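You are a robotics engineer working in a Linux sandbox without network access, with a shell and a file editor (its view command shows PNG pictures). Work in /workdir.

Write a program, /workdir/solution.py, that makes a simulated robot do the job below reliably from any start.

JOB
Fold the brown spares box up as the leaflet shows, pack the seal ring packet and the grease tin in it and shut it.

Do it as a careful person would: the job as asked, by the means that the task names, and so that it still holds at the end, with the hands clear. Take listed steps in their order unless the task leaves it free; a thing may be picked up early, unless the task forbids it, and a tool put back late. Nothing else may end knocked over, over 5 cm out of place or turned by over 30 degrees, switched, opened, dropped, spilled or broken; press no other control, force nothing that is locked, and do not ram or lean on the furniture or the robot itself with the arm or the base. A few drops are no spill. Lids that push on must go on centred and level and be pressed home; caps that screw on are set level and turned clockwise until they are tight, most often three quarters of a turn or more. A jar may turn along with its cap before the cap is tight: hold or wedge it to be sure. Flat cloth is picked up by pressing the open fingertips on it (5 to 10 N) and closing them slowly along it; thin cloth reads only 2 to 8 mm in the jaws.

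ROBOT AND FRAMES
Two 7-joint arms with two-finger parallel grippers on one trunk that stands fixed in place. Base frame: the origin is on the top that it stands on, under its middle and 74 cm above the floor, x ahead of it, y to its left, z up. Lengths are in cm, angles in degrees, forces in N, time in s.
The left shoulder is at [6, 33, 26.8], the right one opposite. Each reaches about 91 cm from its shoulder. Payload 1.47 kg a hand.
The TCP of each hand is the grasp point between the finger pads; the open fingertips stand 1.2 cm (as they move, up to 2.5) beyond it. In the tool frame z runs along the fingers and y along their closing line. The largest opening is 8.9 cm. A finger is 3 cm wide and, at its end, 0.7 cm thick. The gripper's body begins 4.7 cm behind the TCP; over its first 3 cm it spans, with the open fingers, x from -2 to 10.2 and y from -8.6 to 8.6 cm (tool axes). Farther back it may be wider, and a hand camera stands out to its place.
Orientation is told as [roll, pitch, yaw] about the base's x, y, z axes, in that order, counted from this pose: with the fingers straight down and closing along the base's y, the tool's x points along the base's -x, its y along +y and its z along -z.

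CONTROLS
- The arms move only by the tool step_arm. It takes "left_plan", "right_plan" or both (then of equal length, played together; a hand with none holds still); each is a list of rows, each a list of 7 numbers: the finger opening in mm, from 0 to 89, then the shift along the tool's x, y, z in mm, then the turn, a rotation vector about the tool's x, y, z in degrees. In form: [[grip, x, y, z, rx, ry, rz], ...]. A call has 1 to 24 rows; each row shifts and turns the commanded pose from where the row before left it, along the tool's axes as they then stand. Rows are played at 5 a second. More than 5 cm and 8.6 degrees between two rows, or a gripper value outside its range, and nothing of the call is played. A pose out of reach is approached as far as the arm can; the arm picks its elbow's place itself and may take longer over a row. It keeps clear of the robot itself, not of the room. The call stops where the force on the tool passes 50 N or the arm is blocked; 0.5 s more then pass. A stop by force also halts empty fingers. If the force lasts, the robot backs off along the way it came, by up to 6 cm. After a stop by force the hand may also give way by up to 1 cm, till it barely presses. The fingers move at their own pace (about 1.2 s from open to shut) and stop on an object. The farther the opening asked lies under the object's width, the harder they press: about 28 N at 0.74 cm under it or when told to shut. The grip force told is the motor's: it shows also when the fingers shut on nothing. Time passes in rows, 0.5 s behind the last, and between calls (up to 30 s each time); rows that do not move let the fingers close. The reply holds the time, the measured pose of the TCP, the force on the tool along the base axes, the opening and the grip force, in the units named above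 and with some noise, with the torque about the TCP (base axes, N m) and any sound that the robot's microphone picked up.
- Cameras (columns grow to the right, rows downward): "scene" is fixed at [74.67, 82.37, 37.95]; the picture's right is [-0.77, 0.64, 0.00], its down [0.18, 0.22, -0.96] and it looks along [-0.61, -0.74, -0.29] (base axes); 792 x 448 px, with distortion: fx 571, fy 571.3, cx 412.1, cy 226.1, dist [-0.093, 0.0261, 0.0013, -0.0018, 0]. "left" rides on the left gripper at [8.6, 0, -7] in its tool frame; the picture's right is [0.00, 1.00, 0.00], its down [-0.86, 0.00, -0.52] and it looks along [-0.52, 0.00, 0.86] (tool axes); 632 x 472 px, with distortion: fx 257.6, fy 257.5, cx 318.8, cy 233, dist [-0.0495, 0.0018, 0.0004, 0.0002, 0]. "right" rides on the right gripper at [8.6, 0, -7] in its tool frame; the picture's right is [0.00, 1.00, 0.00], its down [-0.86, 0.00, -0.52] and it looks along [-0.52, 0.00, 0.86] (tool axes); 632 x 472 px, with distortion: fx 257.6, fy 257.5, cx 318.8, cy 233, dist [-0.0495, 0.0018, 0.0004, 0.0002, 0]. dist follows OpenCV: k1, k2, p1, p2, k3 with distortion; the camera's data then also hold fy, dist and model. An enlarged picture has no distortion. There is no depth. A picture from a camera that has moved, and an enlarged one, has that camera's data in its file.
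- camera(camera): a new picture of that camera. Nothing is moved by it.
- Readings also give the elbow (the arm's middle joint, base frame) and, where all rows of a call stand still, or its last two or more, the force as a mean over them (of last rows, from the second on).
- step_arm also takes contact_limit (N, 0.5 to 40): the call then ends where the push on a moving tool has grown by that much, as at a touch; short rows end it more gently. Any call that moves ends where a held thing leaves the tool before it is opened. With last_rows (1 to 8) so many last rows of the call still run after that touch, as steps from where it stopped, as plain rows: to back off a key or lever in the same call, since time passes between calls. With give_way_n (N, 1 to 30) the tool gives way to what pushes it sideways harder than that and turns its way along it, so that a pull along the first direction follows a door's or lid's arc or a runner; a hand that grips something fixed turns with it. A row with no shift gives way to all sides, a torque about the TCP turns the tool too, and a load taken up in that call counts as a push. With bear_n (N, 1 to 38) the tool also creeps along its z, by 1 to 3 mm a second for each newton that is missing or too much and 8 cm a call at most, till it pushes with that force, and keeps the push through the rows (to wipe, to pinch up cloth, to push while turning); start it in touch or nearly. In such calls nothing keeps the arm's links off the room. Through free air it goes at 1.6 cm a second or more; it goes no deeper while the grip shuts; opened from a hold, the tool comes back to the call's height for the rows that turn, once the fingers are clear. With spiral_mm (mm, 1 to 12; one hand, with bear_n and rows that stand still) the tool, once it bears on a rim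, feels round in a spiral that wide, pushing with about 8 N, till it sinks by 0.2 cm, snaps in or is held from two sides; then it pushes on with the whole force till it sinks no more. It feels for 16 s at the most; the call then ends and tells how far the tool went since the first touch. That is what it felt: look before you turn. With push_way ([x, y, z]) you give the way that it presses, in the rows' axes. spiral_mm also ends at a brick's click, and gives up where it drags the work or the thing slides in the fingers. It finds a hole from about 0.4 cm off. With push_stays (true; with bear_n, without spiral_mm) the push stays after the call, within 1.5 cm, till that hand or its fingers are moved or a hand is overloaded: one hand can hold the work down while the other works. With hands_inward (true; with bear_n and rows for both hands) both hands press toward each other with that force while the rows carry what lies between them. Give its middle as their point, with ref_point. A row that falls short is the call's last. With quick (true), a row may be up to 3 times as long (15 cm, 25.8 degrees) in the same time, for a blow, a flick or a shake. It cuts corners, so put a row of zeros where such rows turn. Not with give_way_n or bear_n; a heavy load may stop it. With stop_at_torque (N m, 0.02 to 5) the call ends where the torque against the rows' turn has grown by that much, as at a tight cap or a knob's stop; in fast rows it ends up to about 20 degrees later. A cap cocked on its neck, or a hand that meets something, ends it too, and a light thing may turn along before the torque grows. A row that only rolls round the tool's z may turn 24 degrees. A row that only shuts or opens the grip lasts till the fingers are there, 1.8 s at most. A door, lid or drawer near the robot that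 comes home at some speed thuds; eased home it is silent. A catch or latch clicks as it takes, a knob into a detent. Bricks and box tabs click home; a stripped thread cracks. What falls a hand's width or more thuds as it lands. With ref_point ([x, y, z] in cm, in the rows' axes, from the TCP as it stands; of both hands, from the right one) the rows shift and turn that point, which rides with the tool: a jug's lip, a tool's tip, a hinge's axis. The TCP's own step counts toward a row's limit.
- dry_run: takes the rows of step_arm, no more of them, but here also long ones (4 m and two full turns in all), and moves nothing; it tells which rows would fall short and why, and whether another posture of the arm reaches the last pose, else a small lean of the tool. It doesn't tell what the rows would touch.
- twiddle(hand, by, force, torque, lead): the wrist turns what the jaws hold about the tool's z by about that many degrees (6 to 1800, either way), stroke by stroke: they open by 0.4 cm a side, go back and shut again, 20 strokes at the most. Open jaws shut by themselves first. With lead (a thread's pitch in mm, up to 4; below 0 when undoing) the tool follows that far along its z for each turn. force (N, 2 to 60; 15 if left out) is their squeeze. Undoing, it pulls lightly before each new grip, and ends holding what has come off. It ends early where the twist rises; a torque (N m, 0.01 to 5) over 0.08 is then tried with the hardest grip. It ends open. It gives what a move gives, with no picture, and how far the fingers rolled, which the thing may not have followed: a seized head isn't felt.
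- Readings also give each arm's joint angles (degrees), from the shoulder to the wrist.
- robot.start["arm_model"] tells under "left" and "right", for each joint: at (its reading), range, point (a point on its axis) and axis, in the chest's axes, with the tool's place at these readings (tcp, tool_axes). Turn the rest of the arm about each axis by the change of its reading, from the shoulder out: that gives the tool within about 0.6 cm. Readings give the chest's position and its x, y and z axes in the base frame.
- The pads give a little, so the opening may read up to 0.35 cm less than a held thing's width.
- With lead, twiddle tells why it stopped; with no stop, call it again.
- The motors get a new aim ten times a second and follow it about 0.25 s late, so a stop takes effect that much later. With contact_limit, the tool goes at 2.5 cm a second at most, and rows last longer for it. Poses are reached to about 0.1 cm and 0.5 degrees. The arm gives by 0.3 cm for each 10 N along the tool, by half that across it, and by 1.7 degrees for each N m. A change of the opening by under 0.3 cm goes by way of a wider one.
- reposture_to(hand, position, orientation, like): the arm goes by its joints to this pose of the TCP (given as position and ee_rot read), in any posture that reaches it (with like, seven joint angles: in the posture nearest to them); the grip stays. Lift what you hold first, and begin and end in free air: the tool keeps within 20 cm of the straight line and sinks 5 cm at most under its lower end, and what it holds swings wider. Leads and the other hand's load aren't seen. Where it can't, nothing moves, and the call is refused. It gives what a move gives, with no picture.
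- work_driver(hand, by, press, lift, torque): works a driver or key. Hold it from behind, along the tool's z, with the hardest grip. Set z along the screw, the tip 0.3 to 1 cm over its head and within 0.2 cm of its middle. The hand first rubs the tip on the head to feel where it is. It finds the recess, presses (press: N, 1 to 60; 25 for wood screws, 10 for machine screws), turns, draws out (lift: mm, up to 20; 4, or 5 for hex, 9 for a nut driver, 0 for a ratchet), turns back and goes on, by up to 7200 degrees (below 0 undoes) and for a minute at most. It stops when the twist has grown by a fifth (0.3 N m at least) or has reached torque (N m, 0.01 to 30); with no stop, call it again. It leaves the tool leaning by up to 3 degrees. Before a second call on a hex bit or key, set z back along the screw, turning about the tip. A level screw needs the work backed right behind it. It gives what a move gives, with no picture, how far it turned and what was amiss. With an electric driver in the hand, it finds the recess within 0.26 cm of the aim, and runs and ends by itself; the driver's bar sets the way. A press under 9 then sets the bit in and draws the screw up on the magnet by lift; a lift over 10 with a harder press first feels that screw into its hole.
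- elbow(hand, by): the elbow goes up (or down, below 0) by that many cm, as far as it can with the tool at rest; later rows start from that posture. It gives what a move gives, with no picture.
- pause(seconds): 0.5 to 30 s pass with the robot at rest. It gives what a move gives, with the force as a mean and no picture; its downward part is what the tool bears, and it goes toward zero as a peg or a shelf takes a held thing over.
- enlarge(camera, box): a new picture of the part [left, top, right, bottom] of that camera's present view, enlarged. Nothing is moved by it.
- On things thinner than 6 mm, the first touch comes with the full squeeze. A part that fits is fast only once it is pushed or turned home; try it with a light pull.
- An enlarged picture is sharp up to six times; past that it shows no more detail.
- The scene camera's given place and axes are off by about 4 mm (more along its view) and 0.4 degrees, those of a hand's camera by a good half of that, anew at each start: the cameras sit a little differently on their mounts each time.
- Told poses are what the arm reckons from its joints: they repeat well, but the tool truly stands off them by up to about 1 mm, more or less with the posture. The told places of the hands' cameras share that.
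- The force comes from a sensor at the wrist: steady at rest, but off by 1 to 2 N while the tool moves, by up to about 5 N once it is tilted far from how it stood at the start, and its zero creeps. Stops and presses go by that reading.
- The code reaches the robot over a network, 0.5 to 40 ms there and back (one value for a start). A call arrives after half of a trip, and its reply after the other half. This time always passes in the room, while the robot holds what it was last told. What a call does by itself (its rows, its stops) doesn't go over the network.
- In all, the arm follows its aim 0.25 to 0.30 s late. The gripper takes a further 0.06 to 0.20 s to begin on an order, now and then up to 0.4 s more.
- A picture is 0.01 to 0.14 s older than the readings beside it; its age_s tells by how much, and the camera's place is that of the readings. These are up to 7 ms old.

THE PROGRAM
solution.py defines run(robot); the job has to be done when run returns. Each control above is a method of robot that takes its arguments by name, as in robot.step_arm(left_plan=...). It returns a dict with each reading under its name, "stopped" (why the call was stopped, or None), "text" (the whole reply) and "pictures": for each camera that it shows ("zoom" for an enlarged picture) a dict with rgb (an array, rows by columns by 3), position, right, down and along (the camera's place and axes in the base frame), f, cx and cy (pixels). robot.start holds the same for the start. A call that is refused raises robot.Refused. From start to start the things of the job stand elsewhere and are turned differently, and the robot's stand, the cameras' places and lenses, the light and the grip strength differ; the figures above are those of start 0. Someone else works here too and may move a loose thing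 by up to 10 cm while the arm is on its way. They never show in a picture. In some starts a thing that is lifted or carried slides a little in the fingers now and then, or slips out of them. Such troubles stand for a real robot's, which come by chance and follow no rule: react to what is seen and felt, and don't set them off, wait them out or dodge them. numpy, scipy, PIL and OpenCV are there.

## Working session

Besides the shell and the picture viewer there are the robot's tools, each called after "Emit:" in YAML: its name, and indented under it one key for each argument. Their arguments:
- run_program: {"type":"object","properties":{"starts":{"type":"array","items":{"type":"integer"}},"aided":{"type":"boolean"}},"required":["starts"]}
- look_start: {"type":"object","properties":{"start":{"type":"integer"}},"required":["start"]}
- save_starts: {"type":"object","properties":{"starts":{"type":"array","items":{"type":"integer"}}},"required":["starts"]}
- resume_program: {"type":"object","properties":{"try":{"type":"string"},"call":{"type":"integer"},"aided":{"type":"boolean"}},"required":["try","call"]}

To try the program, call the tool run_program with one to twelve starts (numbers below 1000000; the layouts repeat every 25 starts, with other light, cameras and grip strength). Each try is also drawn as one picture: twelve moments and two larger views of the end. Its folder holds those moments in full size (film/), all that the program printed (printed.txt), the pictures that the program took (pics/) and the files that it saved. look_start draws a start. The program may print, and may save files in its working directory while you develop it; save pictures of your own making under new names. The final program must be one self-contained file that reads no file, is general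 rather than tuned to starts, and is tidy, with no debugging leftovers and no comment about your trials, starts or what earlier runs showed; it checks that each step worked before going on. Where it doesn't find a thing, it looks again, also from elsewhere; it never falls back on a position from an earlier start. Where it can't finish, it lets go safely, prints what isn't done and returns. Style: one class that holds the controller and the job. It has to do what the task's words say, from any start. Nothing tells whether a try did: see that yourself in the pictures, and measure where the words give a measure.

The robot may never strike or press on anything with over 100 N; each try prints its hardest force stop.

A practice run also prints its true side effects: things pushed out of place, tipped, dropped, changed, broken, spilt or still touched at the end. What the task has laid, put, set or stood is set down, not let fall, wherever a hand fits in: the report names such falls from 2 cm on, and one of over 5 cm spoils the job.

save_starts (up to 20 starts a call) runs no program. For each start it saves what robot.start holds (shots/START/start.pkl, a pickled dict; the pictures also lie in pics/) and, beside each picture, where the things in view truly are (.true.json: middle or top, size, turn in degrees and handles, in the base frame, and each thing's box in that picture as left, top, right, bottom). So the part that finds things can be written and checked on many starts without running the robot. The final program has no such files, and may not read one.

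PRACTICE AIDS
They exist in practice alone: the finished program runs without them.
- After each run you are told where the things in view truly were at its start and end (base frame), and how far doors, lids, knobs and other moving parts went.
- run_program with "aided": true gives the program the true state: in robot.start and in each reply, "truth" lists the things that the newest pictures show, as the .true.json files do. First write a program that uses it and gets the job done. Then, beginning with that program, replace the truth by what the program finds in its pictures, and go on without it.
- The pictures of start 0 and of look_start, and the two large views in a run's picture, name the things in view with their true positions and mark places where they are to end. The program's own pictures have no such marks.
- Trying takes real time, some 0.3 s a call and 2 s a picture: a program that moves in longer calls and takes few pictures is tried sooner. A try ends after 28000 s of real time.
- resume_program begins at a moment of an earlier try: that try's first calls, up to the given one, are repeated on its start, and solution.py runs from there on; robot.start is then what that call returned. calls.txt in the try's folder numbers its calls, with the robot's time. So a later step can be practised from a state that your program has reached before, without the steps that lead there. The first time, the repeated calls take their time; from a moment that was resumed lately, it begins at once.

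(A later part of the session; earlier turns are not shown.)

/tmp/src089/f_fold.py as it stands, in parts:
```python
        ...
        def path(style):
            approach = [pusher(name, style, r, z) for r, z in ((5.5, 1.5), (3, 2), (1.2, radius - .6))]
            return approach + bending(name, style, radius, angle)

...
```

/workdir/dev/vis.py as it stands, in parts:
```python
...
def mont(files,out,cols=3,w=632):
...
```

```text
truly, at the start (base frame, cm): brown spares box middle [20.1, -8.2, 0.2], turned 175.0 degrees; seal ring packet middle [7.4, 17.1, 0.9], turned 114.0 degrees; brown spares box inside top [20.1, -8.3, 0.3], turned 175.0 degrees; grease tin middle [33.3, 19.6, 0.9], turned 16.0 degrees; leaflet middle [50.0, -9.5, 13.3], turned -89.0 degrees; brown spares box left side middle [31.9, -9.2, 0.2], turned to 0.0 degrees (shut 90.0, open 0.0); brown spares box left front ear middle [32.9, 3.1, 0.2], turned to -0.0 degrees (shut 90.0, open 0.0); brown spares box left back ear middle [30.8, -21.4, 0.2], turned to 0.0 degrees (shut 90.0, open 0.0); marker pen middle [45.0, 34.0, 0.9], turned -70.0 degrees; brown spares box front wall middle [21.1, 4.1, 0.2], turned to -0.0 degrees (shut 90.0, open 0.0); brown spares box back wall middle [19.1, -20.4, 0.2], turned to -0.0 degrees (shut 90.0, open 0.0); brown spares box wall top middle [21.4, 7.1, 0.2], turned to -0.0 degrees (shut 90.0, open 0.0); brown spares box inner wall middle [21.6, 10.0, 0.2], turned to -0.0 degrees (shut 90.0, open 0.0); brown spares box left lid wing middle [28.8, -33.5, 0.2], turned to 0.0 degrees (shut 90.0, open 0.0); brown spares box right side middle [8.3, -7.2, 0.2], turned to 0.0 degrees (shut 90.0, open 0.0); brown spares box lid middle [18.1, -32.2, 0.2],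 turned to 0.0 degrees (shut 90.0, open 0.0)
truly, at the end (base frame, cm): brown spares box middle [23.3, 6.4, 0.2], turned -173.0 degrees; brown spares box inside top [23.3, 6.3, 0.3], turned -173.0 degrees; brown spares box wall top middle [22.1, 15.7, 5.5], turned to 80.9 degrees (shut 90.0, open 0.0); brown spares box lid middle [23.4, 5.8, 5.2], turned to 93.3 degrees (shut 90.0, open 0.0); brown spares box inner wall middle [22.2, 15.3, 2.9], turned to 98.2 degrees (shut 90.0, open 0.0); brown spares box lid flap middle [22.2, 14.9, 2.8], turned to 86.6 degrees (shut 90.0, open 0.0); brown spares box front wall middle [22.1, 16.0, 2.8], turned to 89.5 degrees (shut 90.0, open 0.0); brown spares box right lid wing middle [14.9, 5.0, 3.1], turned to 93.9 degrees (shut 90.0, open 0.0); brown spares box right side middle [14.2, 5.3, 2.8], turned to 89.7 degrees (shut 90.0, open 0.0); brown spares box left front ear middle [28.3, 16.5, 2.8], turned to 89.6 degrees (shut 90.0, open 0.0); leaflet middle [50.0, -9.5, 13.3], turned -89.0 degrees; brown spares box back wall middle [24.5, -3.2, 2.8], turned to 88.2 degrees (shut 90.0, open 0.0); brown spares box left lid wing middle [32.0, 7.2, 3.1], turned to 89.7 degrees (shut 90.0, open 0.0); brown spares box left side middle [32.4, 7.6, 2.8], turned to 89.7 degrees (shut 90.0, open 0.0)
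truly, parts that move: brown spares box left side turns from 90 (shut) to 0 (open) degrees: 0 at the start, 0 to 145.7 on the way, 89.7 at the end; brown spares box left front ear turns from 90 (shut) to 0 (open) degrees: -0 at the start, -26.1 to 154.4 on the way, 89.6 at the end; brown spares box left back ear turns from 90 (shut) to 0 (open) degrees: 0 at the start, -26.1 to 167.8 on the way, 93.8 at the end; brown spares box front wall turns from 90 (shut) to 0 (open) degrees: -0 at the start, -0 to 90.5 on the way, 89.5 at the end; brown spares box back wall turns from 90 (shut) to 0 (open) degrees: -0 at the start, -2 to 90.6 on the way, 88.2 at the end; brown spares box wall top turns from 90 (shut) to 0 (open) degrees: -0 at the start, -0 to 96.5 on the way, 80.9 at the end; brown spares box inner wall turns from 90 (shut) to 0 (open) degrees: -0 at the start, -0 to 108.9 on the way, 98.2 at the end; brown spares box left lid wing turns from 90 (shut) to 0 (open) degrees: 0 at the start, 0 to 160.6 on the way, 89.7 at the end
Trying to fold the far wing: there is nothing firm under the fingers.
The box is folded, packed and shut.

start 171: the program ran to its end; ended at 1385 s after 774 calls; force stops 2, the hardest at 51 N; side effects: none; picture: runs/089_start171/film.png
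truly, at the start (base frame, cm): brown spares box middle [17.1, 14.6, 0.2], turned 19.0 degrees; seal ring packet middle [25.9, -12.7, 0.9], turned 70.0 degrees; brown spares box inside top [17.0, 14.8, 0.3], turned 19.0 degrees; grease tin middle [16.2, -13.8, 0.9], turned 51.0 degrees; brown spares box right front ear middle [32.2, 6.9, 0.2], turned to -0.0 degrees (shut 90.0, open 0.0); brown spares box right side middle [28.2, 18.5, 0.2], turned to 0.0 degrees (shut 90.0, open 0.0); brown spares box right back ear middle [24.2, 30.0, 0.2], turned to 0.0 degrees (shut 90.0, open 0.0); brown spares box inner wall middle [23.0, -2.7, 0.2], turned to -0.0 degrees (shut 90.0, open 0.0); brown spares box wall top middle [22.1, 0.1, 0.2], turned to -0.0 degrees (shut 90.0, open 0.0); brown spares box front wall middle [21.1, 2.9, 0.2], turned to -0.0 degrees (shut 90.0, open 0.0); brown spares box right lid wing middle [19.2, 41.3, 0.2], turned to 0.0 degrees (shut 90.0, open 0.0); brown spares box back wall middle [13.0, 26.2, 0.2], turned to -0.0 degrees (shut 90.0, open 0.0)
truly, at the end (base frame, cm): brown spares box middle [23.9, -3.2, 0.2], turned -6.0 degrees; leaflet middle [-19.5, 14.6, 13.3], turned 73.0 degrees; marker pen middle [-15.0, -29.0, 0.9], turned 110.0 degrees; brown spares box left side middle [14.8, -2.1, 2.8], turned to 89.7 degrees (shut 90.0, open 0.0); brown spares box back wall middle [25.0, 6.5, 2.8], turned to 88.2 degrees (shut 90.0, open 0.0); brown spares box wall top middle [22.9, -12.5, 5.5], turned to 82.1 degrees (shut 90.0, open 0.0); brown spares box lid middle [24.0, -2.5, 5.1], turned to 93.8 degrees (shut 90.0, open 0.0); brown spares box inner wall middle [22.9, -12.1, 2.9], turned to 97.1 degrees (shut 90.0, open 0.0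); brown spares box front wall middle [22.8, -12.8, 2.8], turned to 89.5 degrees (shut 90.0, open 0.0)
truly, parts that move: brown spares box right front ear turns from 90 (shut) to 0 (open) degrees: -0 at the start, -23.2 to 152.5 on the way, 89.6 at the end; brown spares box right side turns from 90 (shut) to 0 (open) degrees: 0 at the start, 0 to 144.6 on the way, 89.7 at the end; brown spares box right back ear turns from 90 (shut) to 0 (open) degrees: 0 at the start, -23.2 to 160.6 on the way, 92.7 at the end; brown spares box inner wall turns from 90 (shut) to 0 (open) degrees: -0 at the start, -0 to 106.7 on the way, 97.1 at the end; brown spares box wall top turns from 90 (shut) to 0 (open) degrees: -0 at the start, -0.1 to 97.4 on the way, 82.1 at the end; brown spares box front wall turns from 90 (shut) to 0 (open) degrees: -0 at the start, -0 to 90.6 on the way, 89.5 at the end; brown spares box right lid wing turns from 90 (shut) to 0 (open) degrees: 0 at the start, 0 to 162 on the way, 89.9 at the end; brown spares box back wall turns from 90 (shut) to 0 (open) degrees: -0 at the start, -2.4 to 90.6 on the way, 88.2 at the end
Trying to set the grease tin aside: stopped in row 11 (left hand): the held thing left the tool; the commanded pose is now the measured one.
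Trying to move the box: stopped in row 10 (left hand): the force on the tool passed its limit at 50 N (the readings are from after the stop); the commanded pose is now the measured one.
Trying to pack the seal ring packet: the box is not in sight.
Stopped: the box is not in sight. Not done: pack the seal ring packet

start 155: the program ran to its end; ended at 1363 s after 825 calls; force stops 1, the hardest at 50 N; side effects: none; picture: runs/089_start155/film.png
truly, at the start (base frame, cm): brown spares box middle [15.9, -1.7, 0.2], turned -175.0 degrees; seal ring packet middle [17.2, 27.0, 0.9], turned 19.0 degrees; brown spares box inside top [15.9, -1.8, 0.3], turned -175.0 degrees; grease tin middle [28.0, 26.2, 0.9], turned -17.0 degrees; brown spares box left side middle [27.6, -0.7, 0.2], turned to 0.0 degrees (shut 90.0, open 0.0); leaflet middle [42.9, -25.5, 13.3], turned -99.0 degrees; marker pen middle [45.0, 34.0, 0.9], turned -70.0 degrees; brown spares box left front ear middle [26.6, 11.5, 0.2], turned to -0.0 degrees (shut 90.0, open 0.0); brown spares box left back ear middle [28.6, -12.9, 0.2], turned to 0.0 degrees (shut 90.0, open 0.0); parts bin middle [49.0, 71.0, 6.3], turned -90.0 degrees; brown spares box left lid wing middle [28.6, -25.2, 0.2], turned to 0.0 degrees (shut 90.0, open 0.0); brown spares box front wall middle [14.8, 10.6, 0.2], turned to -0.0 degrees (shut 90.0, open 0.0); brown spares box back wall middle [16.9, -14.0, 0.2], turned to -0.0 degrees (shut 90.0, open 0.0); brown spares box wall top middle [14.6, 13.6, 0.2], turned to -0.0 degrees (shut 90.0, open 0.0); brown spares box inner wall middle [14.3, 16.5, 0.2], turned to -0.0 degrees (shut 90.0, open 0.0)
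truly, at the end (base frame, cm): brown spares box inside top [18.9, 9.1, 0.3], turned -177.0 degrees; brown spares box wall top middle [18.4, 18.6, 5.5], turned to 81.6 degrees (shut 90.0, open 0.0); brown spares box left lid wing middle [27.4, 9.2, 3.0], turned to 95.6 degrees (shut 90.0, open 0.0); brown spares box left side middle [28.0, 9.7, 2.8], turned to 89.7 degrees (shut 90.0, open 0.0); brown spares box lid middle [18.9, 8.5, 5.1], turned to 94.2 degrees (shut 90.0, open 0.0); brown spares box inner wall middle [18.5, 18.2, 2.9], turned to 97.5 degrees (shut 90.0, open 0.0); brown spares box front wall middle [18.4, 18.9, 2.8], turned to 89.5 degrees (shut 90.0, open 0.0); brown spares box lid flap middle [18.5, 17.7, 2.6], turned to 85.7 degrees (shut 90.0, open 0.0); brown spares box back wall middle [19.4, -0.5, 2.8], turned to 87.9 degrees (shut 90.0, open 0.0); leaflet middle [43.2, -25.6, 13.3], turned -99.0 degrees; brown spares box right lid wing middle [10.2, 8.4, 3.0], turned to 89.7 degrees (shut 90.0, open 0.0); brown spares box right side middle [9.7, 8.8, 2.8], turned to 89.7 degrees (shut 90.0, open 0.0); marker pen middle [45.0, 34.0, 0.9], turned -70.0 degrees
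truly, parts that move: brown spares box left side turns from 90 (shut) to 0 (open) degrees: 0 at the start, 0 to 142.6 on the way, 89.7 at the end; brown spares box left front ear turns from 90 (shut) to 0 (open) degrees: -0 at the start, -17.5 to 153.5 on the way, 89.6 at the end; brown spares box left back ear turns from 90 (shut) to 0 (open) degrees: 0 at the start, -17.5 to 165.6 on the way, 91.2 at the end; brown spares box left lid wing turns from 90 (shut) to 0 (open) degrees: 0 at the start, 0 to 162.2 on the way, 95.6 at the end; brown spares box front wall turns from 90 (shut) to 0 (open) degrees: -0 at the start, -0 to 90.6 on the way, 89.5 at the end; brown spares box back wall turns from 90 (shut) to 0 (open) degrees: -0 at the start, -2.3 to 90.6 on the way, 87.9 at the end; brown spares box wall top turns from 90 (shut) to 0 (open) degrees: -0 at the start, -0 to 97.2 on the way, 81.6 at the end; brown spares box inner wall turns from 90 (shut) to 0 (open) degrees: -0 at the start, -0 to 108.7 on the way, 97.5 at the end
The box is folded, packed and shut.

start 161: the program ran to its end; ended at 1968 s after 1147 calls; force stops 0; side effects: none; picture: runs/089_start161/film.png
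truly, at the start (base frame, cm): brown spares box middle [17.1, -8.4, 0.2], turned -177.0 degrees; seal ring packet middle [4.1, 18.0, 0.9], turned -76.0 degrees; grease tin middle [16.7, 26.1, 0.9], turned -47.0 degrees; leaflet middle [43.8, -10.6, 13.3], turned -93.0 degrees; marker pen middle [45.0, 34.0, 0.9], turned -70.0 degrees; brown spares box left front ear middle [28.2, 4.5, 0.2], turned to -0.0 degrees (shut 90.0, open 0.0); brown spares box left side middle [28.9, -7.7, 0.2], turned to 0.0 degrees (shut 90.0, open 0.0); parts bin middle [49.0, 71.0, 6.3], turned -90.0 degrees; brown spares box left back ear middle [29.6, -19.9, 0.2], turned to 0.0 degrees (shut 90.0, open 0.0); brown spares box front wall middle [16.4, 3.9, 0.2], turned to -0.0 degrees (shut 90.0, open 0.0); brown spares box wall top middle [16.2, 6.9, 0.2], turned to -0.0 degrees (shut 90.0, open 0.0); brown spares box inner wall middle [16.0, 9.8, 0.2], turned to -0.0 degrees (shut 90.0, open 0.0)
truly, at the end (base frame, cm): brown spares box inside top [17.1, 11.7, 0.3], turned 171.0 degrees; brown spares box wall top middle [18.6, 21.2, 5.5], turned to 79.9 degrees (shut 90.0, open 0.0); brown spares box lid middle [17.0, 11.2, 5.1], turned to 94.1 degrees (shut 90.0, open 0.0); brown spares box inner wall middle [18.5, 20.8, 3.0], turned to 99.2 degrees (shut 90.0, open 0.0); brown spares box front wall middle [18.6, 21.5, 2.8], turned to 89.6 degrees (shut 90.0, open 0.0); brown spares box lid flap middle [18.4, 20.3, 2.6], turned to 85.8 degrees (shut 90.0, open 0.0); brown spares box right lid wing middle [8.6, 12.8, 3.0], turned to 93.0 degrees (shut 90.0, open 0.0); brown spares box right side middle [8.1, 13.3, 2.8], turned to 89.9 degrees (shut 90.0, open 0.0); brown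 spares box back wall middle [15.7, 2.3, 2.8], turned to 88.0 degrees (shut 90.0, open 0.0); brown spares box left lid wing middle [25.7, 10.2, 3.0], turned to 89.8 degrees (shut 90.0, open 0.0); brown spares box left side middle [26.2, 10.5, 2.8], turned to 89.7 degrees (shut 90.0, open 0.0); leaflet middle [37.2, -9.9, 13.3], turned -92.0 degrees
truly, parts that move: brown spares box left front ear turns from 90 (shut) to 0 (open) degrees: -0 at the start, -21.7 to 156.4 on the way, 89.6 at the end; brown spares box left side turns from 90 (shut) to 0 (open) degrees: 0 at the start, 0 to 144.1 on the way, 89.7 at the end; brown spares box left back ear turns from 90 (shut) to 0 (open) degrees: 0 at the start, -21.7 to 163.7 on the way, 91.5 at the end; brown spares box front wall turns from 90 (shut) to 0 (open) degrees: -0 at the start, -0 to 90.5 on the way, 89.6 at the end; brown spares box wall top turns from 90 (shut) to 0 (open) degrees: -0 at the start, -0 to 88.3 on the way, 79.9 at the end; brown spares box inner wall turns from 90 (shut) to 0 (open) degrees: -0 at the start, -0 to 109.3 on the way, 99.2 at the end; brown spares box left lid wing turns from 90 (shut) to 0 (open) degrees: 0 at the start, 0 to 162.9 on the way, 89.8 at the end; brown spares box back wall turns from 90 (shut) to 0 (open) degrees: -0 at the start, -2.3 to 90.6 on the way, 88 at the end
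Trying to set the leaflet back: the stand was not felt.
Trying to set the leaflet back: the stand was not felt.
Trying to set the leaflet back: the stand was not felt.
Trying to set the leaflet back: the stand was not felt.
Trying to set the leaflet back: the stand was not felt.
Trying to set the leaflet back: the stand was not felt.
Trying to roll the front wall over: an arm fell short.
The box is folded, packed and shut.

start 163: the program ran to its end; ended at 1305 s after 787 calls; force stops 0; side effects: none; picture: runs/089_start163/film.png
truly, at the start (base frame, cm): brown spares box middle [16.5, -7.0, 0.2], turned 173.0 degrees; seal ring packet middle [2.6, 21.1, 0.9], turned 29.0 degrees; brown spares box inside top [16.5, -7.1, 0.3], turned 173.0 degrees; grease tin middle [15.4, 22.7, 0.9], turned 2.0 degrees; leaflet middle [43.6, -19.4, 13.3], turned -95.0 degrees; brown spares box left front ear middle [29.8, 3.7, 0.2], turned to -0.0 degrees (shut 90.0, open 0.0); parts bin middle [49.0, 71.0, 6.3], turned -90.0 degrees; brown spares box left side middle [28.3, -8.5, 0.2], turned to 0.0 degrees (shut 90.0, open 0.0); marker pen middle [45.0, 34.0, 0.9], turned -70.0 degrees; brown spares box front wall middle [18.1, 5.3, 0.2], turned to -0.0 degrees (shut 90.0, open 0.0); brown spares box wall top middle [18.5, 8.2, 0.2], turned to -0.0 degrees (shut 90.0, open 0.0); brown spares box inner wall middle [18.9, 11.1, 0.2], turned to -0.0 degrees (shut 90.0, open 0.0); brown spares box left back ear middle [26.7, -20.6, 0.2], turned to 0.0 degrees (shut 90.0, open 0.0)
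truly, at the end (base frame, cm): brown spares box inside top [24.4, 8.9, 0.3], turned -177.0 degrees; brown spares box wall top middle [24.0, 18.4, 5.5], turned to 80.8 degrees (shut 90.0, open 0.0); brown spares box lid middle [24.5, 8.4, 5.1], turned to 93.8 degrees (shut 90.0, open 0.0); brown spares box right lid wing middle [15.8, 8.3, 3.0], turned to 90.2 degrees (shut 90.0, open 0.0); brown spares box right side middle [15.3, 8.7, 2.8], turned to 89.7 degrees (shut 90.0, open 0.0); brown spares box inner wall middle [24.0, 18.1, 3.0], turned to 98.3 degrees (shut 90.0, open 0.0); brown spares box front wall middle [23.9, 18.8, 2.8], turned to 89.5 degrees (shut 90.0, open 0.0); brown spares box lid flap middle [24.0, 17.6, 2.6], turned to 86.1 degrees (shut 90.0, open 0.0); brown spares box back wall middle [24.9, -0.6, 2.8], turned to 88.1 degrees (shut 90.0, open 0.0); leaflet middle [43.6, -19.4, 13.3], turned -95.0 degrees; brown spares box left lid wing middle [33.0, 9.1, 3.0], turned to 94.7 degrees (shut 90.0, open 0.0); brown spares box left side middle [33.6, 9.6, 2.8], turned to 89.7 degrees (shut 90.0, open 0.0)
truly, parts that move: brown spares box left front ear turns from 90 (shut) to 0 (open) degrees: -0 at the start, -23.7 to 150.7 on the way, 89.6 at the end; brown spares box left side turns from 90 (shut) to 0 (open) degrees: 0 at the start, 0 to 144.8 on the way, 89.7 at the end; brown spares box front wall turns from 90 (shut) to 0 (open) degrees: -0 at the start, -0 to 90.5 on the way, 89.5 at the end; brown spares box wall top turns from 90 (shut) to 0 (open) degrees: -0 at the start, -0.2 to 97.1 on the way, 80.8 at the end; brown spares box inner wall turns from 90 (shut) to 0 (open) degrees: -0 at the start, -0 to 109.4 on the way, 98.3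 at the end; brown spares box left back ear turns from 90 (shut) to 0 (open) degrees: 0 at the start, -23.6 to 165.4 on the way, 93.1 at the end; brown spares box back wall turns from 90 (shut) to 0 (open) degrees: -0 at the start, -2.3 to 90.6 on the way, 88.1 at the end; brown spares box left lid wing turns from 90 (shut) to 0 (open) degrees: 0 at the start, 0 to 160.8 on the way, 94.7 at the end
The box is folded, packed and shut.

start 168: the program ran to its end; ended at 1495 s after 882 calls; force stops 0; side effects: none; picture: runs/089_start168/film.png
truly, at the start (base frame, cm): brown spares box middle [15.2, -12.4, 0.2], turned -177.0 degrees; seal ring packet middle [2.4, 15.1, 0.9], turned -104.0 degrees; brown spares box inside top [15.2, -12.5, 0.3], turned -177.0 degrees; grease tin middle [14.4, 15.6, 0.9], turned -158.0 degrees; leaflet middle [44.1, -8.8, 13.3], turned -102.0 degrees; brown spares box left back ear middle [27.6, -24.0, 0.2], turned to 0.0 degrees (shut 90.0, open 0.0); brown spares box left side middle [27.0, -11.8, 0.2], turned to 0.0 degrees (shut 90.0, open 0.0); brown spares box left lid wing middle [27.2, -36.3, 0.2], turned to 0.0 degrees (shut 90.0, open 0.0); brown spares box left front ear middle [26.4, 0.4, 0.2], turned to -0.0 degrees (shut 90.0, open 0.0); marker pen middle [45.0, 34.0, 0.9], turned -70.0 degrees; brown spares box back wall middle [15.8, -24.7, 0.2], turned to -0.0 degrees (shut 90.0, open 0.0); brown spares box inner wall middle [14.3, 5.9, 0.2], turned to -0.0 degrees (shut 90.0, open 0.0); brown spares box wall top middle [14.4, 2.9, 0.2], turned to -0.0 degrees (shut 90.0, open 0.0); brown spares box front wall middle [14.6, -0.1, 0.2], turned to -0.0 degrees (shut 90.0, open 0.0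); brown spares box lid middle [16.4, -36.5, 0.2], turned to 0.0 degrees (shut 90.0, open 0.0)
truly, at the end (base frame, cm): brown spares box inside top [22.9, 6.2, 0.3], turned -173.0 degrees; brown spares box wall top middle [21.8, 15.7, 5.5], turned to 81.0 degrees (shut 90.0, open 0.0); brown spares box lid middle [23.0, 5.7, 5.1], turned to 94.1 degrees (shut 90.0, open 0.0); brown spares box right lid wing middle [14.5, 5.0, 3.0], turned to 94.5 degrees (shut 90.0, open 0.0); brown spares box right side middle [13.8, 5.3, 2.8], turned to 89.7 degrees (shut 90.0, open 0.0); brown spares box inner wall middle [21.8, 15.3, 2.9], turned to 98.1 degrees (shut 90.0, open 0.0); brown spares box front wall middle [21.8, 16.0, 2.8], turned to 89.5 degrees (shut 90.0, open 0.0); brown spares box lid flap middle [21.9, 14.9, 2.6], turned to 85.8 degrees (shut 90.0, open 0.0); brown spares box back wall middle [24.1, -3.3, 2.8], turned to 88.0 degrees (shut 90.0, open 0.0); leaflet middle [44.3, -8.4, 13.3], turned -102.0 degrees; brown spares box left lid wing middle [31.6, 7.1, 3.0], turned to 90.1 degrees (shut 90.0, open 0.0); brown spares box left side middle [32.0, 7.5, 2.8], turned to 89.7 degrees (shut 90.0, open 0.0)
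truly, parts that move: brown spares box left back ear turns from 90 (shut) to 0 (open) degrees: 0 at the start, -27.2 to 165.7 on the way, 91.9 at the end; brown spares box left side turns from 90 (shut) to 0 (open) degrees: 0 at the start, 0 to 146.1 on the way, 89.7 at the end; brown spares box left lid wing turns from 90 (shut) to 0 (open) degrees: 0 at the start, 0 to 163.3 on the way, 90.1 at the end; brown spares box left front ear turns from 90 (shut) to 0 (open) degrees: -0 at the start, -27.2 to 151.9 on the way, 89.6 at the end; brown spares box back wall turns from 90 (shut) to 0 (open) degrees: -0 at the start, -0.9 to 90.6 on the way, 88 at the end; brown spares box inner wall turns from 90 (shut) to 0 (open) degrees: -0 at the start, -0 to 109.3 on the way, 98.1 at the end; brown spares box wall top turns from 90 (shut) to 0 (open) degrees: -0 at the start, -0 to 97 on the way, 81 at the end; brown spares box front wall turns from 90 (shut) to 0 (open) degrees: -0 at the start, -0 to 90.5 on the way, 89.5 at the end
The box is folded, packed and shut.

start 174: the program ran to its end; ended at 1672 s after 974 calls; force stops 0; side effects: none; picture: runs/089_start174/film.png
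truly, at the start (base frame, cm): brown spares box middle [7.6, 16.8, 0.2], turned -180.0 degrees; seal ring packet middle [-0.6, 46.9, 0.9], turned -115.0 degrees; brown spares box inside top [7.6, 16.6, 0.3], turned -180.0 degrees; grease tin middle [22.7, 45.8, 0.9], turned -28.0 degrees; leaflet middle [36.7, 5.4, 13.3], turned -90.0 degrees; brown spares box left back ear middle [19.4, 4.5, 0.2], turned to 0.0 degrees (shut 90.0, open 0.0); brown spares box left lid wing middle [18.4, -7.7, 0.2], turned to 0.0 degrees (shut 90.0, open 0.0); brown spares box left side middle [19.4, 16.8, 0.2], turned to 0.0 degrees (shut 90.0, open 0.0); marker pen middle [40.0, 59.0, 0.9], turned -70.0 degrees
truly, at the end (base frame, cm): brown spares box middle [14.8, 9.3, 0.2], turned -173.0 degrees; brown spares box inside top [14.8, 9.1, 0.3], turned -173.0 degrees; brown spares box wall top middle [13.7, 18.6, 5.5], turned to 81.5 degrees (shut 90.0, open 0.0); brown spares box lid middle [14.9, 8.6, 5.1], turned to 94.2 degrees (shut 90.0, open 0.0); leaflet middle [36.7, 5.3, 13.3], turned -89.0 degrees; brown spares box inner wall middle [13.8, 18.2, 2.9], turned to 97.6 degrees (shut 90.0, open 0.0); brown spares box front wall middle [13.7, 18.9, 2.8], turned to 89.5 degrees (shut 90.0, open 0.0); brown spares box lid flap middle [13.8, 17.7, 2.6], turned to 85.6 degrees (shut 90.0, open 0.0); brown spares box right lid wing middle [6.4, 7.9, 3.0], turned to 93.5 degrees (shut 90.0, open 0.0); brown spares box left front ear middle [19.9, 19.3, 2.8], turned to 89.6 degrees (shut 90.0, open 0.0); brown spares box right side middle [5.7, 8.2, 2.8], turned to 89.7 degrees (shut 90.0, open 0.0); brown spares box left lid wing middle [23.5, 9.9, 3.0], turned to 89.7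 degrees (shut 90.0, open 0.0); brown spares box left side middle [23.9, 10.4, 2.8], turned to 89.7 degrees (shut 90.0, open 0.0); brown spares box back wall middle [16.0, -0.4, 2.8], turned to 87.8 degrees (shut 90.0, open 0.0); ring binder middle [42.0, -49.0, 15.9], turned -90.0 degrees
truly, parts that move: brown spares box left back ear turns from 90 (shut) to 0 (open) degrees: 0 at the start, -27.9 to 162.1 on the way, 90.6 at the end; brown spares box left lid wing turns from 90 (shut) to 0 (open) degrees: 0 at the start, -0.1 to 161.8 on the way, 89.7 at the end; brown spares box left side turns from 90 (shut) to 0 (open) degrees: 0 at the start, 0 to 146.7 on the way, 89.7 at the end; brown spares box left front ear turns from 90 (shut) to 0 (open) degrees: -0 at the start, -27.9 to 153.4 on the way, 89.6 at the end; brown spares box front wall turns from 90 (shut) to 0 (open) degrees: -0 at the start, -0 to 90.8 on the way, 89.5 at the end; brown spares box lid flap turns from 90 (shut) to 0 (open) degrees: 0 at the start, 0 to 131.6 on the way, 85.6 at the end; brown spares box lid turns from 90 (shut) to 0 (open) degrees: 0 at the start, -3.2 to 94.2 on the way, 94.2 at the end; brown spares box wall top turns from 90 (shut) to 0 (open) degrees: -0 at the start, -0 to 97.1 on the way, 81.5 at the end
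The box is folded, packed and shut.

start 158: the program ran to its end; ended at 1111 s after 692 calls; force stops 0; side effects: none; picture: runs/089_start158/film.png
truly, at the start (base frame, cm): brown spares box middle [17.2, 16.4, 0.2], turned 7.0 degrees; seal ring packet middle [10.9, -20.2, 0.9], turned -171.0 degrees; brown spares box inside top [17.1, 16.6, 0.3], turned 7.0 degrees; grease tin middle [3.7, -10.4, 0.9], turned 94.0 degrees; brown spares box right back ear middle [27.3, 30.0, 0.2], turned to 0.0 degrees (shut 90.0, open 0.0); brown spares box right front ear middle [30.4, 5.7, 0.2], turned to -0.0 degrees (shut 90.0, open 0.0); brown spares box right side middle [28.9, 17.9, 0.2], turned to 0.0 degrees (shut 90.0, open 0.0); brown spares box right lid wing middle [24.8, 42.0, 0.2], turned to 0.0 degrees (shut 90.0, open 0.0); brown spares box back wall middle [15.6, 28.6, 0.2], turned to -0.0 degrees (shut 90.0, open 0.0); brown spares box inner wall middle [19.5, -1.7, 0.2], turned to -0.0 degrees (shut 90.0, open 0.0); brown spares box lid middle [14.1, 40.3, 0.2], turned to 0.0 degrees (shut 90.0, open 0.0); brown spares box wall top middle [19.1, 1.2, 0.2], turned to -0.0 degrees (shut 90.0, open 0.0); brown spares box front wall middle [18.7, 4.2, 0.2], turned to -0.0 degrees (shut 90.0, open 0.0)
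truly, at the end (base frame, cm): brown spares box middle [24.5, -6.2, 0.2], turned -18.0 degrees; brown spares box inside top [24.6, -6.1, 0.3], turned -18.0 degrees; brown spares box wall top middle [21.6, -15.1, 5.5], turned to 82.4 degrees (shut 90.0, open 0.0); brown spares box lid middle [24.7, -5.6, 5.1], turned to 94.1 degrees (shut 90.0, open 0.0); brown spares box left lid wing middle [16.4, -3.1, 3.0], turned to 90.1 degrees (shut 90.0, open 0.0); brown spares box left side middle [15.8, -3.4, 2.8], turned to 89.6 degrees (shut 90.0, open 0.0); brown spares box inner wall middle [21.7, -14.8, 2.9], turned to 96.7 degrees (shut 90.0, open 0.0); brown spares box front wall middle [21.5, -15.4, 2.8], turned to 89.5 degrees (shut 90.0, open 0.0); brown spares box lid flap middle [21.9, -14.3, 2.6], turned to 85.7 degrees (shut 90.0, open 0.0); brown spares box back wall middle [27.5, 3.1, 2.8], turned to 87.9 degrees (shut 90.0, open 0.0); brown spares box right lid wing middle [32.7, -8.5, 3.0], turned to 95.3 degrees (shut 90.0, open 0.0); brown spares box right side middle [33.2, -9.1, 2.8], turned to 89.7 degrees (shut 90.0, open 0.0)
truly, parts that move: brown spares box right back ear turns from 90 (shut) to 0 (open) degrees: 0 at the start, -18.8 to 166.9 on the way, 90.6 at the end; brown spares box right front ear turns from 90 (shut) to 0 (open) degrees: -0 at the start, -18.8 to 154.8 on the way, 89.6 at the end; brown spares box right side turns from 90 (shut) to 0 (open) degrees: 0 at the start, 0 to 143.1 on the way, 89.7 at the end; brown spares box right lid wing turns from 90 (shut) to 0 (open) degrees: 0 at the start, 0 to 162 on the way, 95.3 at the end; brown spares box back wall turns from 90 (shut) to 0 (open) degrees: -0 at the start, -0.2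 to 90.6 on the way, 87.9 at the end; brown spares box inner wall turns from 90 (shut) to 0 (open) degrees: -0 at the start, -0 to 109.5 on the way, 96.7 at the end; brown spares box lid turns from 90 (shut) to 0 (open) degrees: 0 at the start, -3 to 94.1 on the way, 94.1 at the end; brown spares box wall top turns from 90 (shut) to 0 (open) degrees: -0 at the start, -0.2 to 97.2 on the way, 82.4 at the end
The box is folded, packed and shut.

start 153: the program ran to its end; ended at 1240 s after 745 calls; force stops 0; side effects: none; picture: runs/089_start153/film.png
truly, at the start (base frame, cm): brown spares box middle [17.4, 13.3, 0.2], turned -10.0 degrees; seal ring packet middle [20.2, -15.1, 0.9], turned -133.0 degrees; brown spares box inside top [17.4, 13.5, 0.3], turned -10.0 degrees; grease tin middle [8.2, -23.6, 0.9], turned 26.0 degrees; brown spares box right side middle [29.0, 11.2, 0.2], turned to 0.0 degrees (shut 90.0, open 0.0); brown spares box right front ear middle [26.8, -0.8, 0.2], turned to -0.0 degrees (shut 90.0, open 0.0); brown spares box right back ear middle [31.2, 23.3, 0.2], turned to 0.0 degrees (shut 90.0, open 0.0); brown spares box front wall middle [15.2, 1.2, 0.2], turned to -0.0 degrees (shut 90.0, open 0.0); brown spares box wall top middle [14.6, -1.7, 0.2], turned to -0.0 degrees (shut 90.0, open 0.0); brown spares box back wall middle [19.6, 25.5, 0.2], turned to -0.0 degrees (shut 90.0, open 0.0); brown spares box inner wall middle [14.1, -4.6, 0.2], turned to -0.0 degrees (shut 90.0, open 0.0); brown spares box right lid wing middle [32.4, 35.5, 0.2], turned to 0.0 degrees (shut 90.0, open 0.0); brown spares box left side middle [5.8, 15.5, 0.2], turned to 0.0 degrees (shut 90.0, open 0.0); brown spares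 box lid middle [21.7, 37.1, 0.2], turned to 0.0 degrees (shut 90.0, open 0.0); brown spares box left front ear middle [3.6, 3.4, 0.2], turned to -0.0 degrees (shut 90.0, open 0.0)
truly, at the end (base frame, cm): brown spares box inside top [25.0, -6.3, 0.3], turned -9.0 degrees; brown spares box wall top middle [23.4, -15.7, 5.5], turned to 81.1 degrees (shut 90.0, open 0.0); brown spares box lid middle [25.0, -5.8, 5.1], turned to 93.8 degrees (shut 90.0, open 0.0); brown spares box left lid wing middle [16.6, -4.7, 3.0], turned to 94.6 degrees (shut 90.0, open 0.0); brown spares box left side middle [15.9, -4.9, 2.8], turned to 89.7 degrees (shut 90.0, open 0.0); brown spares box inner wall middle [23.5, -15.3, 2.9], turned to 98.1 degrees (shut 90.0, open 0.0); brown spares box front wall middle [23.4, -16.0, 2.8], turned to 89.5 degrees (shut 90.0, open 0.0); brown spares box lid flap middle [23.6, -14.8, 2.6], turned to 86.1 degrees (shut 90.0, open 0.0); brown spares box back wall middle [26.5, 3.2, 2.8], turned to 88.2 degrees (shut 90.0, open 0.0); brown spares box right lid wing middle [33.6, -7.4, 3.0], turned to 90.3 degrees (shut 90.0, open 0.0); brown spares box right side middle [34.0, -7.9, 2.8], turned to 89.6 degrees (shut 90.0, open 0.0)
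truly, parts that move: brown spares box right side turns from 90 (shut) to 0 (open) degrees: 0 at the start, 0 to 146 on the way, 89.6 at the end; brown spares box right front ear turns from 90 (shut) to 0 (open) degrees: -0 at the start, -26.9 to 150.9 on the way, 89.6 at the end; brown spares box right back ear turns from 90 (shut) to 0 (open) degrees: 0 at the start, -26.9 to 159.4 on the way, 90.8 at the end; brown spares box front wall turns from 90 (shut) to 0 (open) degrees: -0 at the start, -0 to 90.5 on the way, 89.5 at the end; brown spares box wall top turns from 90 (shut) to 0 (open) degrees: -0 at the start, -0 to 97.2 on the way, 81.1 at the end; brown spares box back wall turns from 90 (shut) to 0 (open) degrees: -0 at the start, -2.1 to 90.6 on the way, 88.2 at the end; brown spares box inner wall turns from 90 (shut) to 0 (open) degrees: -0 at the start, -0 to 108.7 on the way, 98.1 at the end; brown spares box right lid wing turns from 90 (shut) to 0 (open) degrees: 0 at the start, 0 to 160.7 on the way, 90.3 at the end
The box is folded, packed and shut.
```

```bash
cd /workdir; cat dev/vis.py | head -20; ls runs/089_start171/pics/*.png | sort -V | tail -22 | xargs -n1 basename | tr '\n' ' '; tail -62 runs/089_start171/calls.txt | awk '{printf "%s:%s:%s ", $1,int($2),substr($4,1,3)}'; python3 - <<'E'
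import sys,glob,re; sys.path.insert(0,'/workdir/dev'); from vis import mont
p=sorted(glob.glob('/workdir/runs/089_start171/pics/*.png'),key=lambda f:int(re.findall(r'(\d+)_[a-z]+\.png',f)[0]))
mont(p[-22:-10],'/tmp/a.png',4,400)
E
```

```text
import cv2,numpy as np,json,glob,sys
def load(f):
    c=json.load(open(f[:-4]+'.json')); c={k:(np.array(v) if isinstance(v,list) else v) for k,v in c.items()}; c['rgb']=cv2.imread(f)[:,:,::-1].copy(); return c
def proj(c,P):
    d=np.asarray(P,float)-c['position']; z=d@c['along']; x=d@c['right']/z; y=d@c['down']/z
    if c.get('dist') is not None:
        k1,k2,p1,p2,k3=c['dist']; r2=x*x+y*y; k=1+k1*r2+k2*r2*r2
        x,y=x*k+2*p1*x*y+p2*(r2+2*x*x), y*k+p1*(r2+2*y*y)+2*p2*x*y
        z=np.where(r2>4,-1,z)
    return np.stack([x*c['f']+c['cx'],y*c.get('fy',c['f'])+c['cy']],-1),z
def ortho(c,x0,x1,y0,y1,s,z=0.3):
    X,Y=np.meshgrid(np.arange(x0,x1,1/s),np.arange(y0,y1,1/s),indexing='ij')
    uv,d=proj(c,np.stack([X,Y,X*0+z],-1)); uv[d<=0]=-10
    return cv2.remap(c['rgb'],uv[...,0].astype('f'),uv[...,1].astype('f'),cv2.INTER_CUBIC)
def mont(files,out,cols=3,w=632):
    ims=[]
    for f in files:
        a=cv2.imread(f) if isinstance(f,str) else f
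        h=int(w*472/632); k=min(w/a.shape[1],h/a.shape[0]); a=cv2.resize(a,None,fx=k,fy=k,interpolation=cv2.INTER_AREA)
        if isinstance(f,str): cv2.putText(a,f.split('/')[-1][:-4],(3,14),0,0.5,(0,255,255),1)
714_left.png 715_right.png 725_left.png 726_right.png 732_left.png 733_right.png 735_left.png 736_right.png 768_left.png 769_right.png 778_left.png 779_right.png 783_left.png 784_right.png 794_left.png 795_right.png 802_left.png 803_right.png 818_left.png 819_right.png 830_left.png 831_right.png 713:1204:rep 714:1205:rep 715:1207:rep 716:1211:rep 717:1213:rep 718:1216:rep 719:1218:rep 720:1218:cam 721:1218:cam 722:1221:rep 723:1222:rep 724:1226:rep 725:1226:cam 726:1226:cam 727:1229:ste 728:1230:ste 729:1233:ste 730:1235:rep 731:1238:rep 732:1240:rep 733:1241:rep 734:1244:rep 735:1244:cam 736:1244:cam 737:1249:ste 738:1252:rep 739:1253:rep 740:1255:rep 741:1258:rep 742:1260:rep 743:1260:cam 744:1260:cam 745:1263:ste 746:1265:ste 747:1267:ste 748:1284:rep 749:1287:rep 750:1289:rep 751:1290:rep 752:1293:rep 753:1296:rep 754:1297:rep 755:1298:rep 756:1299:rep 757:1304:rep 758:1304:cam 759:1304:cam 760:1309:ste 761:1335:rep 762:1338:rep 763:1338:rep 764:1340:rep 765:1341:rep 766:1343:rep 767:1345:rep 768:1347:rep 769:1350:rep 770:1350:cam 771:1350:cam 772:1351:ste 773:1353:ste 774:1384:ste 
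```

View /tmp/a.png

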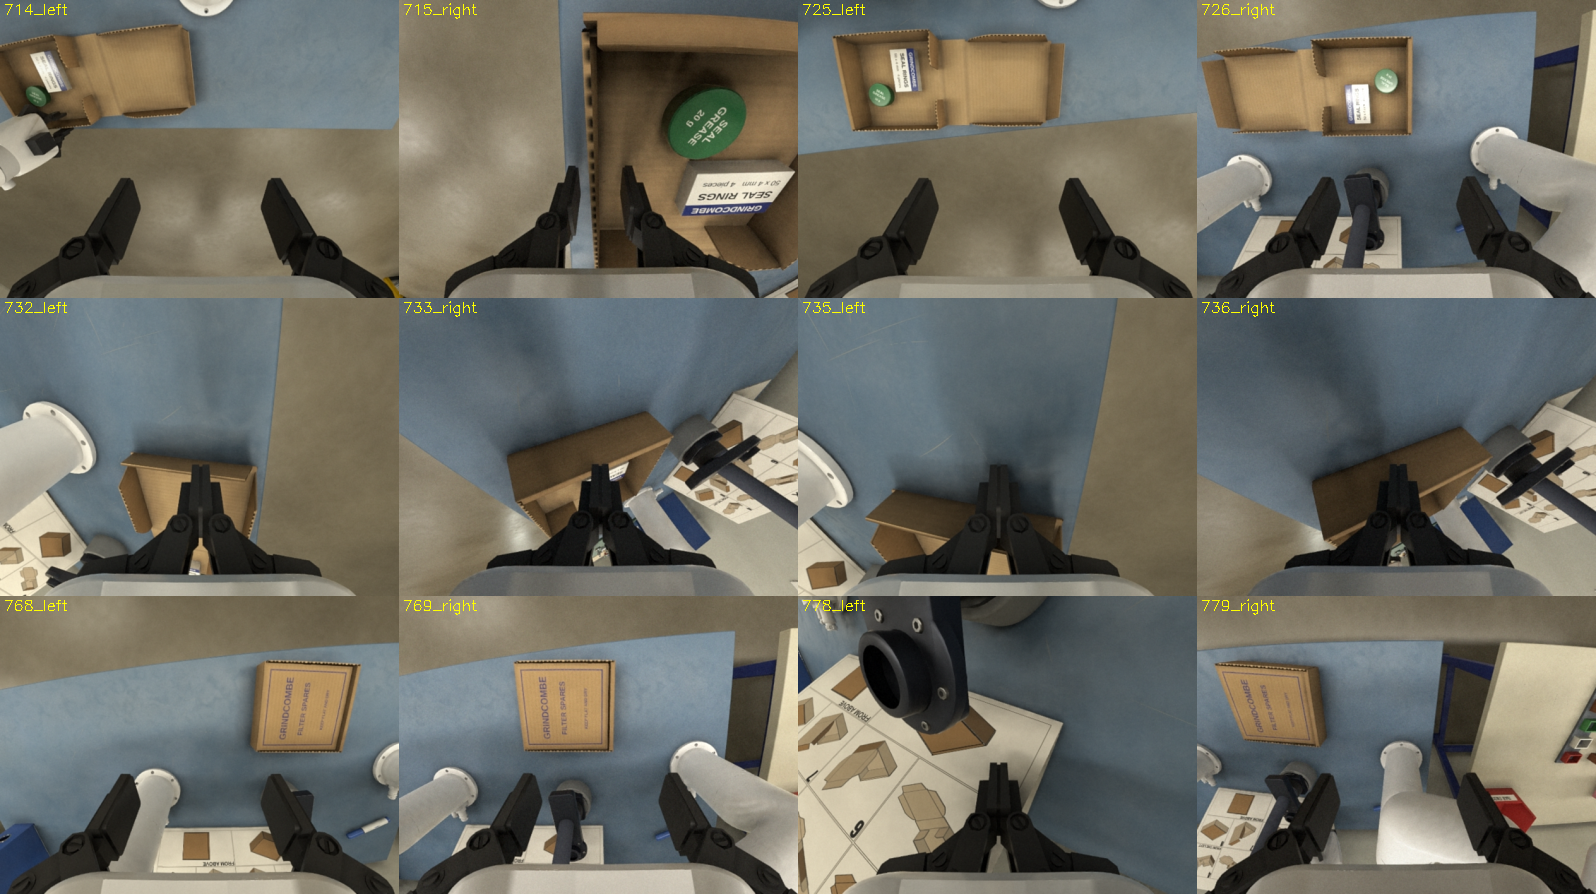

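```bash
cd /workdir; wc -l src/*; cat src/h_job.py
```

```text
  312 src/a_geo.py
   97 src/b_arm.py
  169 src/c_mov.py
  181 src/d_plan.py
  235 src/e_vis.py
  305 src/f_fold.py
  241 src/g_pack.py
  112 src/h_job.py
 1652 total
    # ---- The job ----

    def folded(self, names, angle):
        return all(self.angle[name] > angle for name in names)

    def is_shut(self):
        return self.angle['back wall'] + self.angle['lid'] > 175

    def lies_open(self):
        """Whether the lid lies flat enough for what is still to be done to its wings."""
        return self.creased >= set(WINGS) or sum(map(self.angle.get, SPINE)) < (20 if self.folded(WINGS, 33) else 5)

    def stowed(self, name):
        return name in self.packed - self.slipped

    def stands(self, name, angle):
        """Whether a panel's crease is set. A side whose ears are in can't be bent any farther."""
        return name in self.creased and self.angle[name] > angle or any(PANELS[ear].parent == name for ear in self.creased)

    def steps(self):
        """The leaflet's steps, with the packing before the last one."""
        def raising(label, names):
            return Step(f'raise the {label}', partial(self.folded, names, 33), partial(self.raise_pair, names), names)

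        def setting(name, action, angle, least, *also):
            return Step(f'fold the {name}', partial(self.stands, name, least), partial(action, name, angle), (name, *also))

        return [
            Step('set the leaflet back', lambda: length(self.setback()) < 3, lambda: self.shift_leaflet(self.setback())),
            raising('sides', SIDES),
            *(setting(name, self.overfold, 150, 68) for name in SIDES),
            *(setting(name, self.fold_ear, 153, 76, PANELS[name].parent) for name in FRONT_EARS),
            *(setting(name, self.fold_ear, 165, 80, PANELS[name].parent) for name in BACK_EARS),
            Step('square the sides', lambda: self.squared, self.square_sides, SIDES),
            Step('roll the front wall over', partial(self.folded, FRONT[:1], 70), self.roll_front, FRONT + SIDES),
            Step('lock the front wall', lambda: self.locked, self.lock_front, FRONT[:1]),
            Step('fold the back wall up', lambda: 'back wall' in self.creased, self.raise_back, SEESAW),
            Step('lay the lid open', self.lies_open, self.lay_open, SEESAW),
            raising('wings', WINGS),
            *(setting(name, self.overfold, 161, 75) for name in WINGS),
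            setting('flap', self.fold_flap, 129, 45),
            *(Step(f'pack the {name}', partial(self.stowed, name),
                   partial(self.carry, name, partial(self.free_spots, name)), item=name) for name in ITEMS),
            Step('shut the lid', self.is_shut, self.shut, ('lid',)),
            Step('make way for the leaflet', lambda: length(self.out_of_the_way() - self.place) < 1.5, self.make_way),
            Step('put the leaflet back',
                 lambda: self.leaflet_home is None or length((self.leaflet_home - self.leaflet)[:2]) < 2.5,
                 lambda: self.shift_leaflet(self.leaflet_home - self.leaflet))]

    def prepare(self, action):
        """Plans an action. Returns the room for it, the action as it waits for its parts, its roles and the parts."""
        roles = next(action)
        room, parts = self.plan(roles)
        return room, action, roles, parts

    def attempt(self, step, may_move):
        """Gets ready for a step, makes sure that nothing has been moved meanwhile, and carries it out."""
        for tolerance in .05, .05, .12, .2, .4, .6:
            if step.item:
                self.search(step.item)
            if step.done():
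                return
            self.map_room([step.item])
            room, action, roles, parts = self.prepare(step.action())
            if step.item and self.cramped(step.item, room):
                drawing = self.prepare(self.draw_out(step.item))
                if drawing[0] > min(room, 0):
                    room, action, roles, parts = drawing
            if may_move and not self.well_placed(self.place, step.creases):
                room = -9
            if may_move and room < ENOUGH and self.angle['back wall'] < 45:
                may_move, place = False, self.better_place(step, room)
                if place is not None:
                    self.move_box(place)
                    continue
            parts = self.engage(roles, parts)
            if self.undisturbed(step, tolerance) and self.descend(parts, step) and self.undisturbed(step, tolerance):
                with suppress(StopIteration):
                    action.send(parts)
                return
            self.retreat()
        raise RuntimeError('things are not where they were seen')

    def work(self, steps, most):
        """Attempts the first step that the pictures don't show as done, till none is left."""
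        tries = Counter()
        while step := next((step for step in steps if not step.done()), None):
            if tries[step.label] == most:
                raise RuntimeError(f'could not {step.label}')
            if not tries[step.label]:
                self.tried = []
            tries[step.label] += 1
            try:
                self.attempt(step, step.creases and tries[step.label] <= 2)
            except (RuntimeError, self.robot.Refused) as trouble:
                print(f'Trying to {step.label}: {trouble}.')
            self.inspect(step.creases)

    def run(self):
        steps = self.steps()
        try:
            self.retreat()
            self.survey()
            self.work(steps, 6)
            print('The box is folded, packed and shut.')
        except (RuntimeError, self.robot.Refused) as trouble:
            self.retreat()
            print(f'Stopped: {trouble}. Not done:', '; '.join(step.label for step in steps if not step.done()))


def run(robot):
    BoxPacker(robot).run()
```

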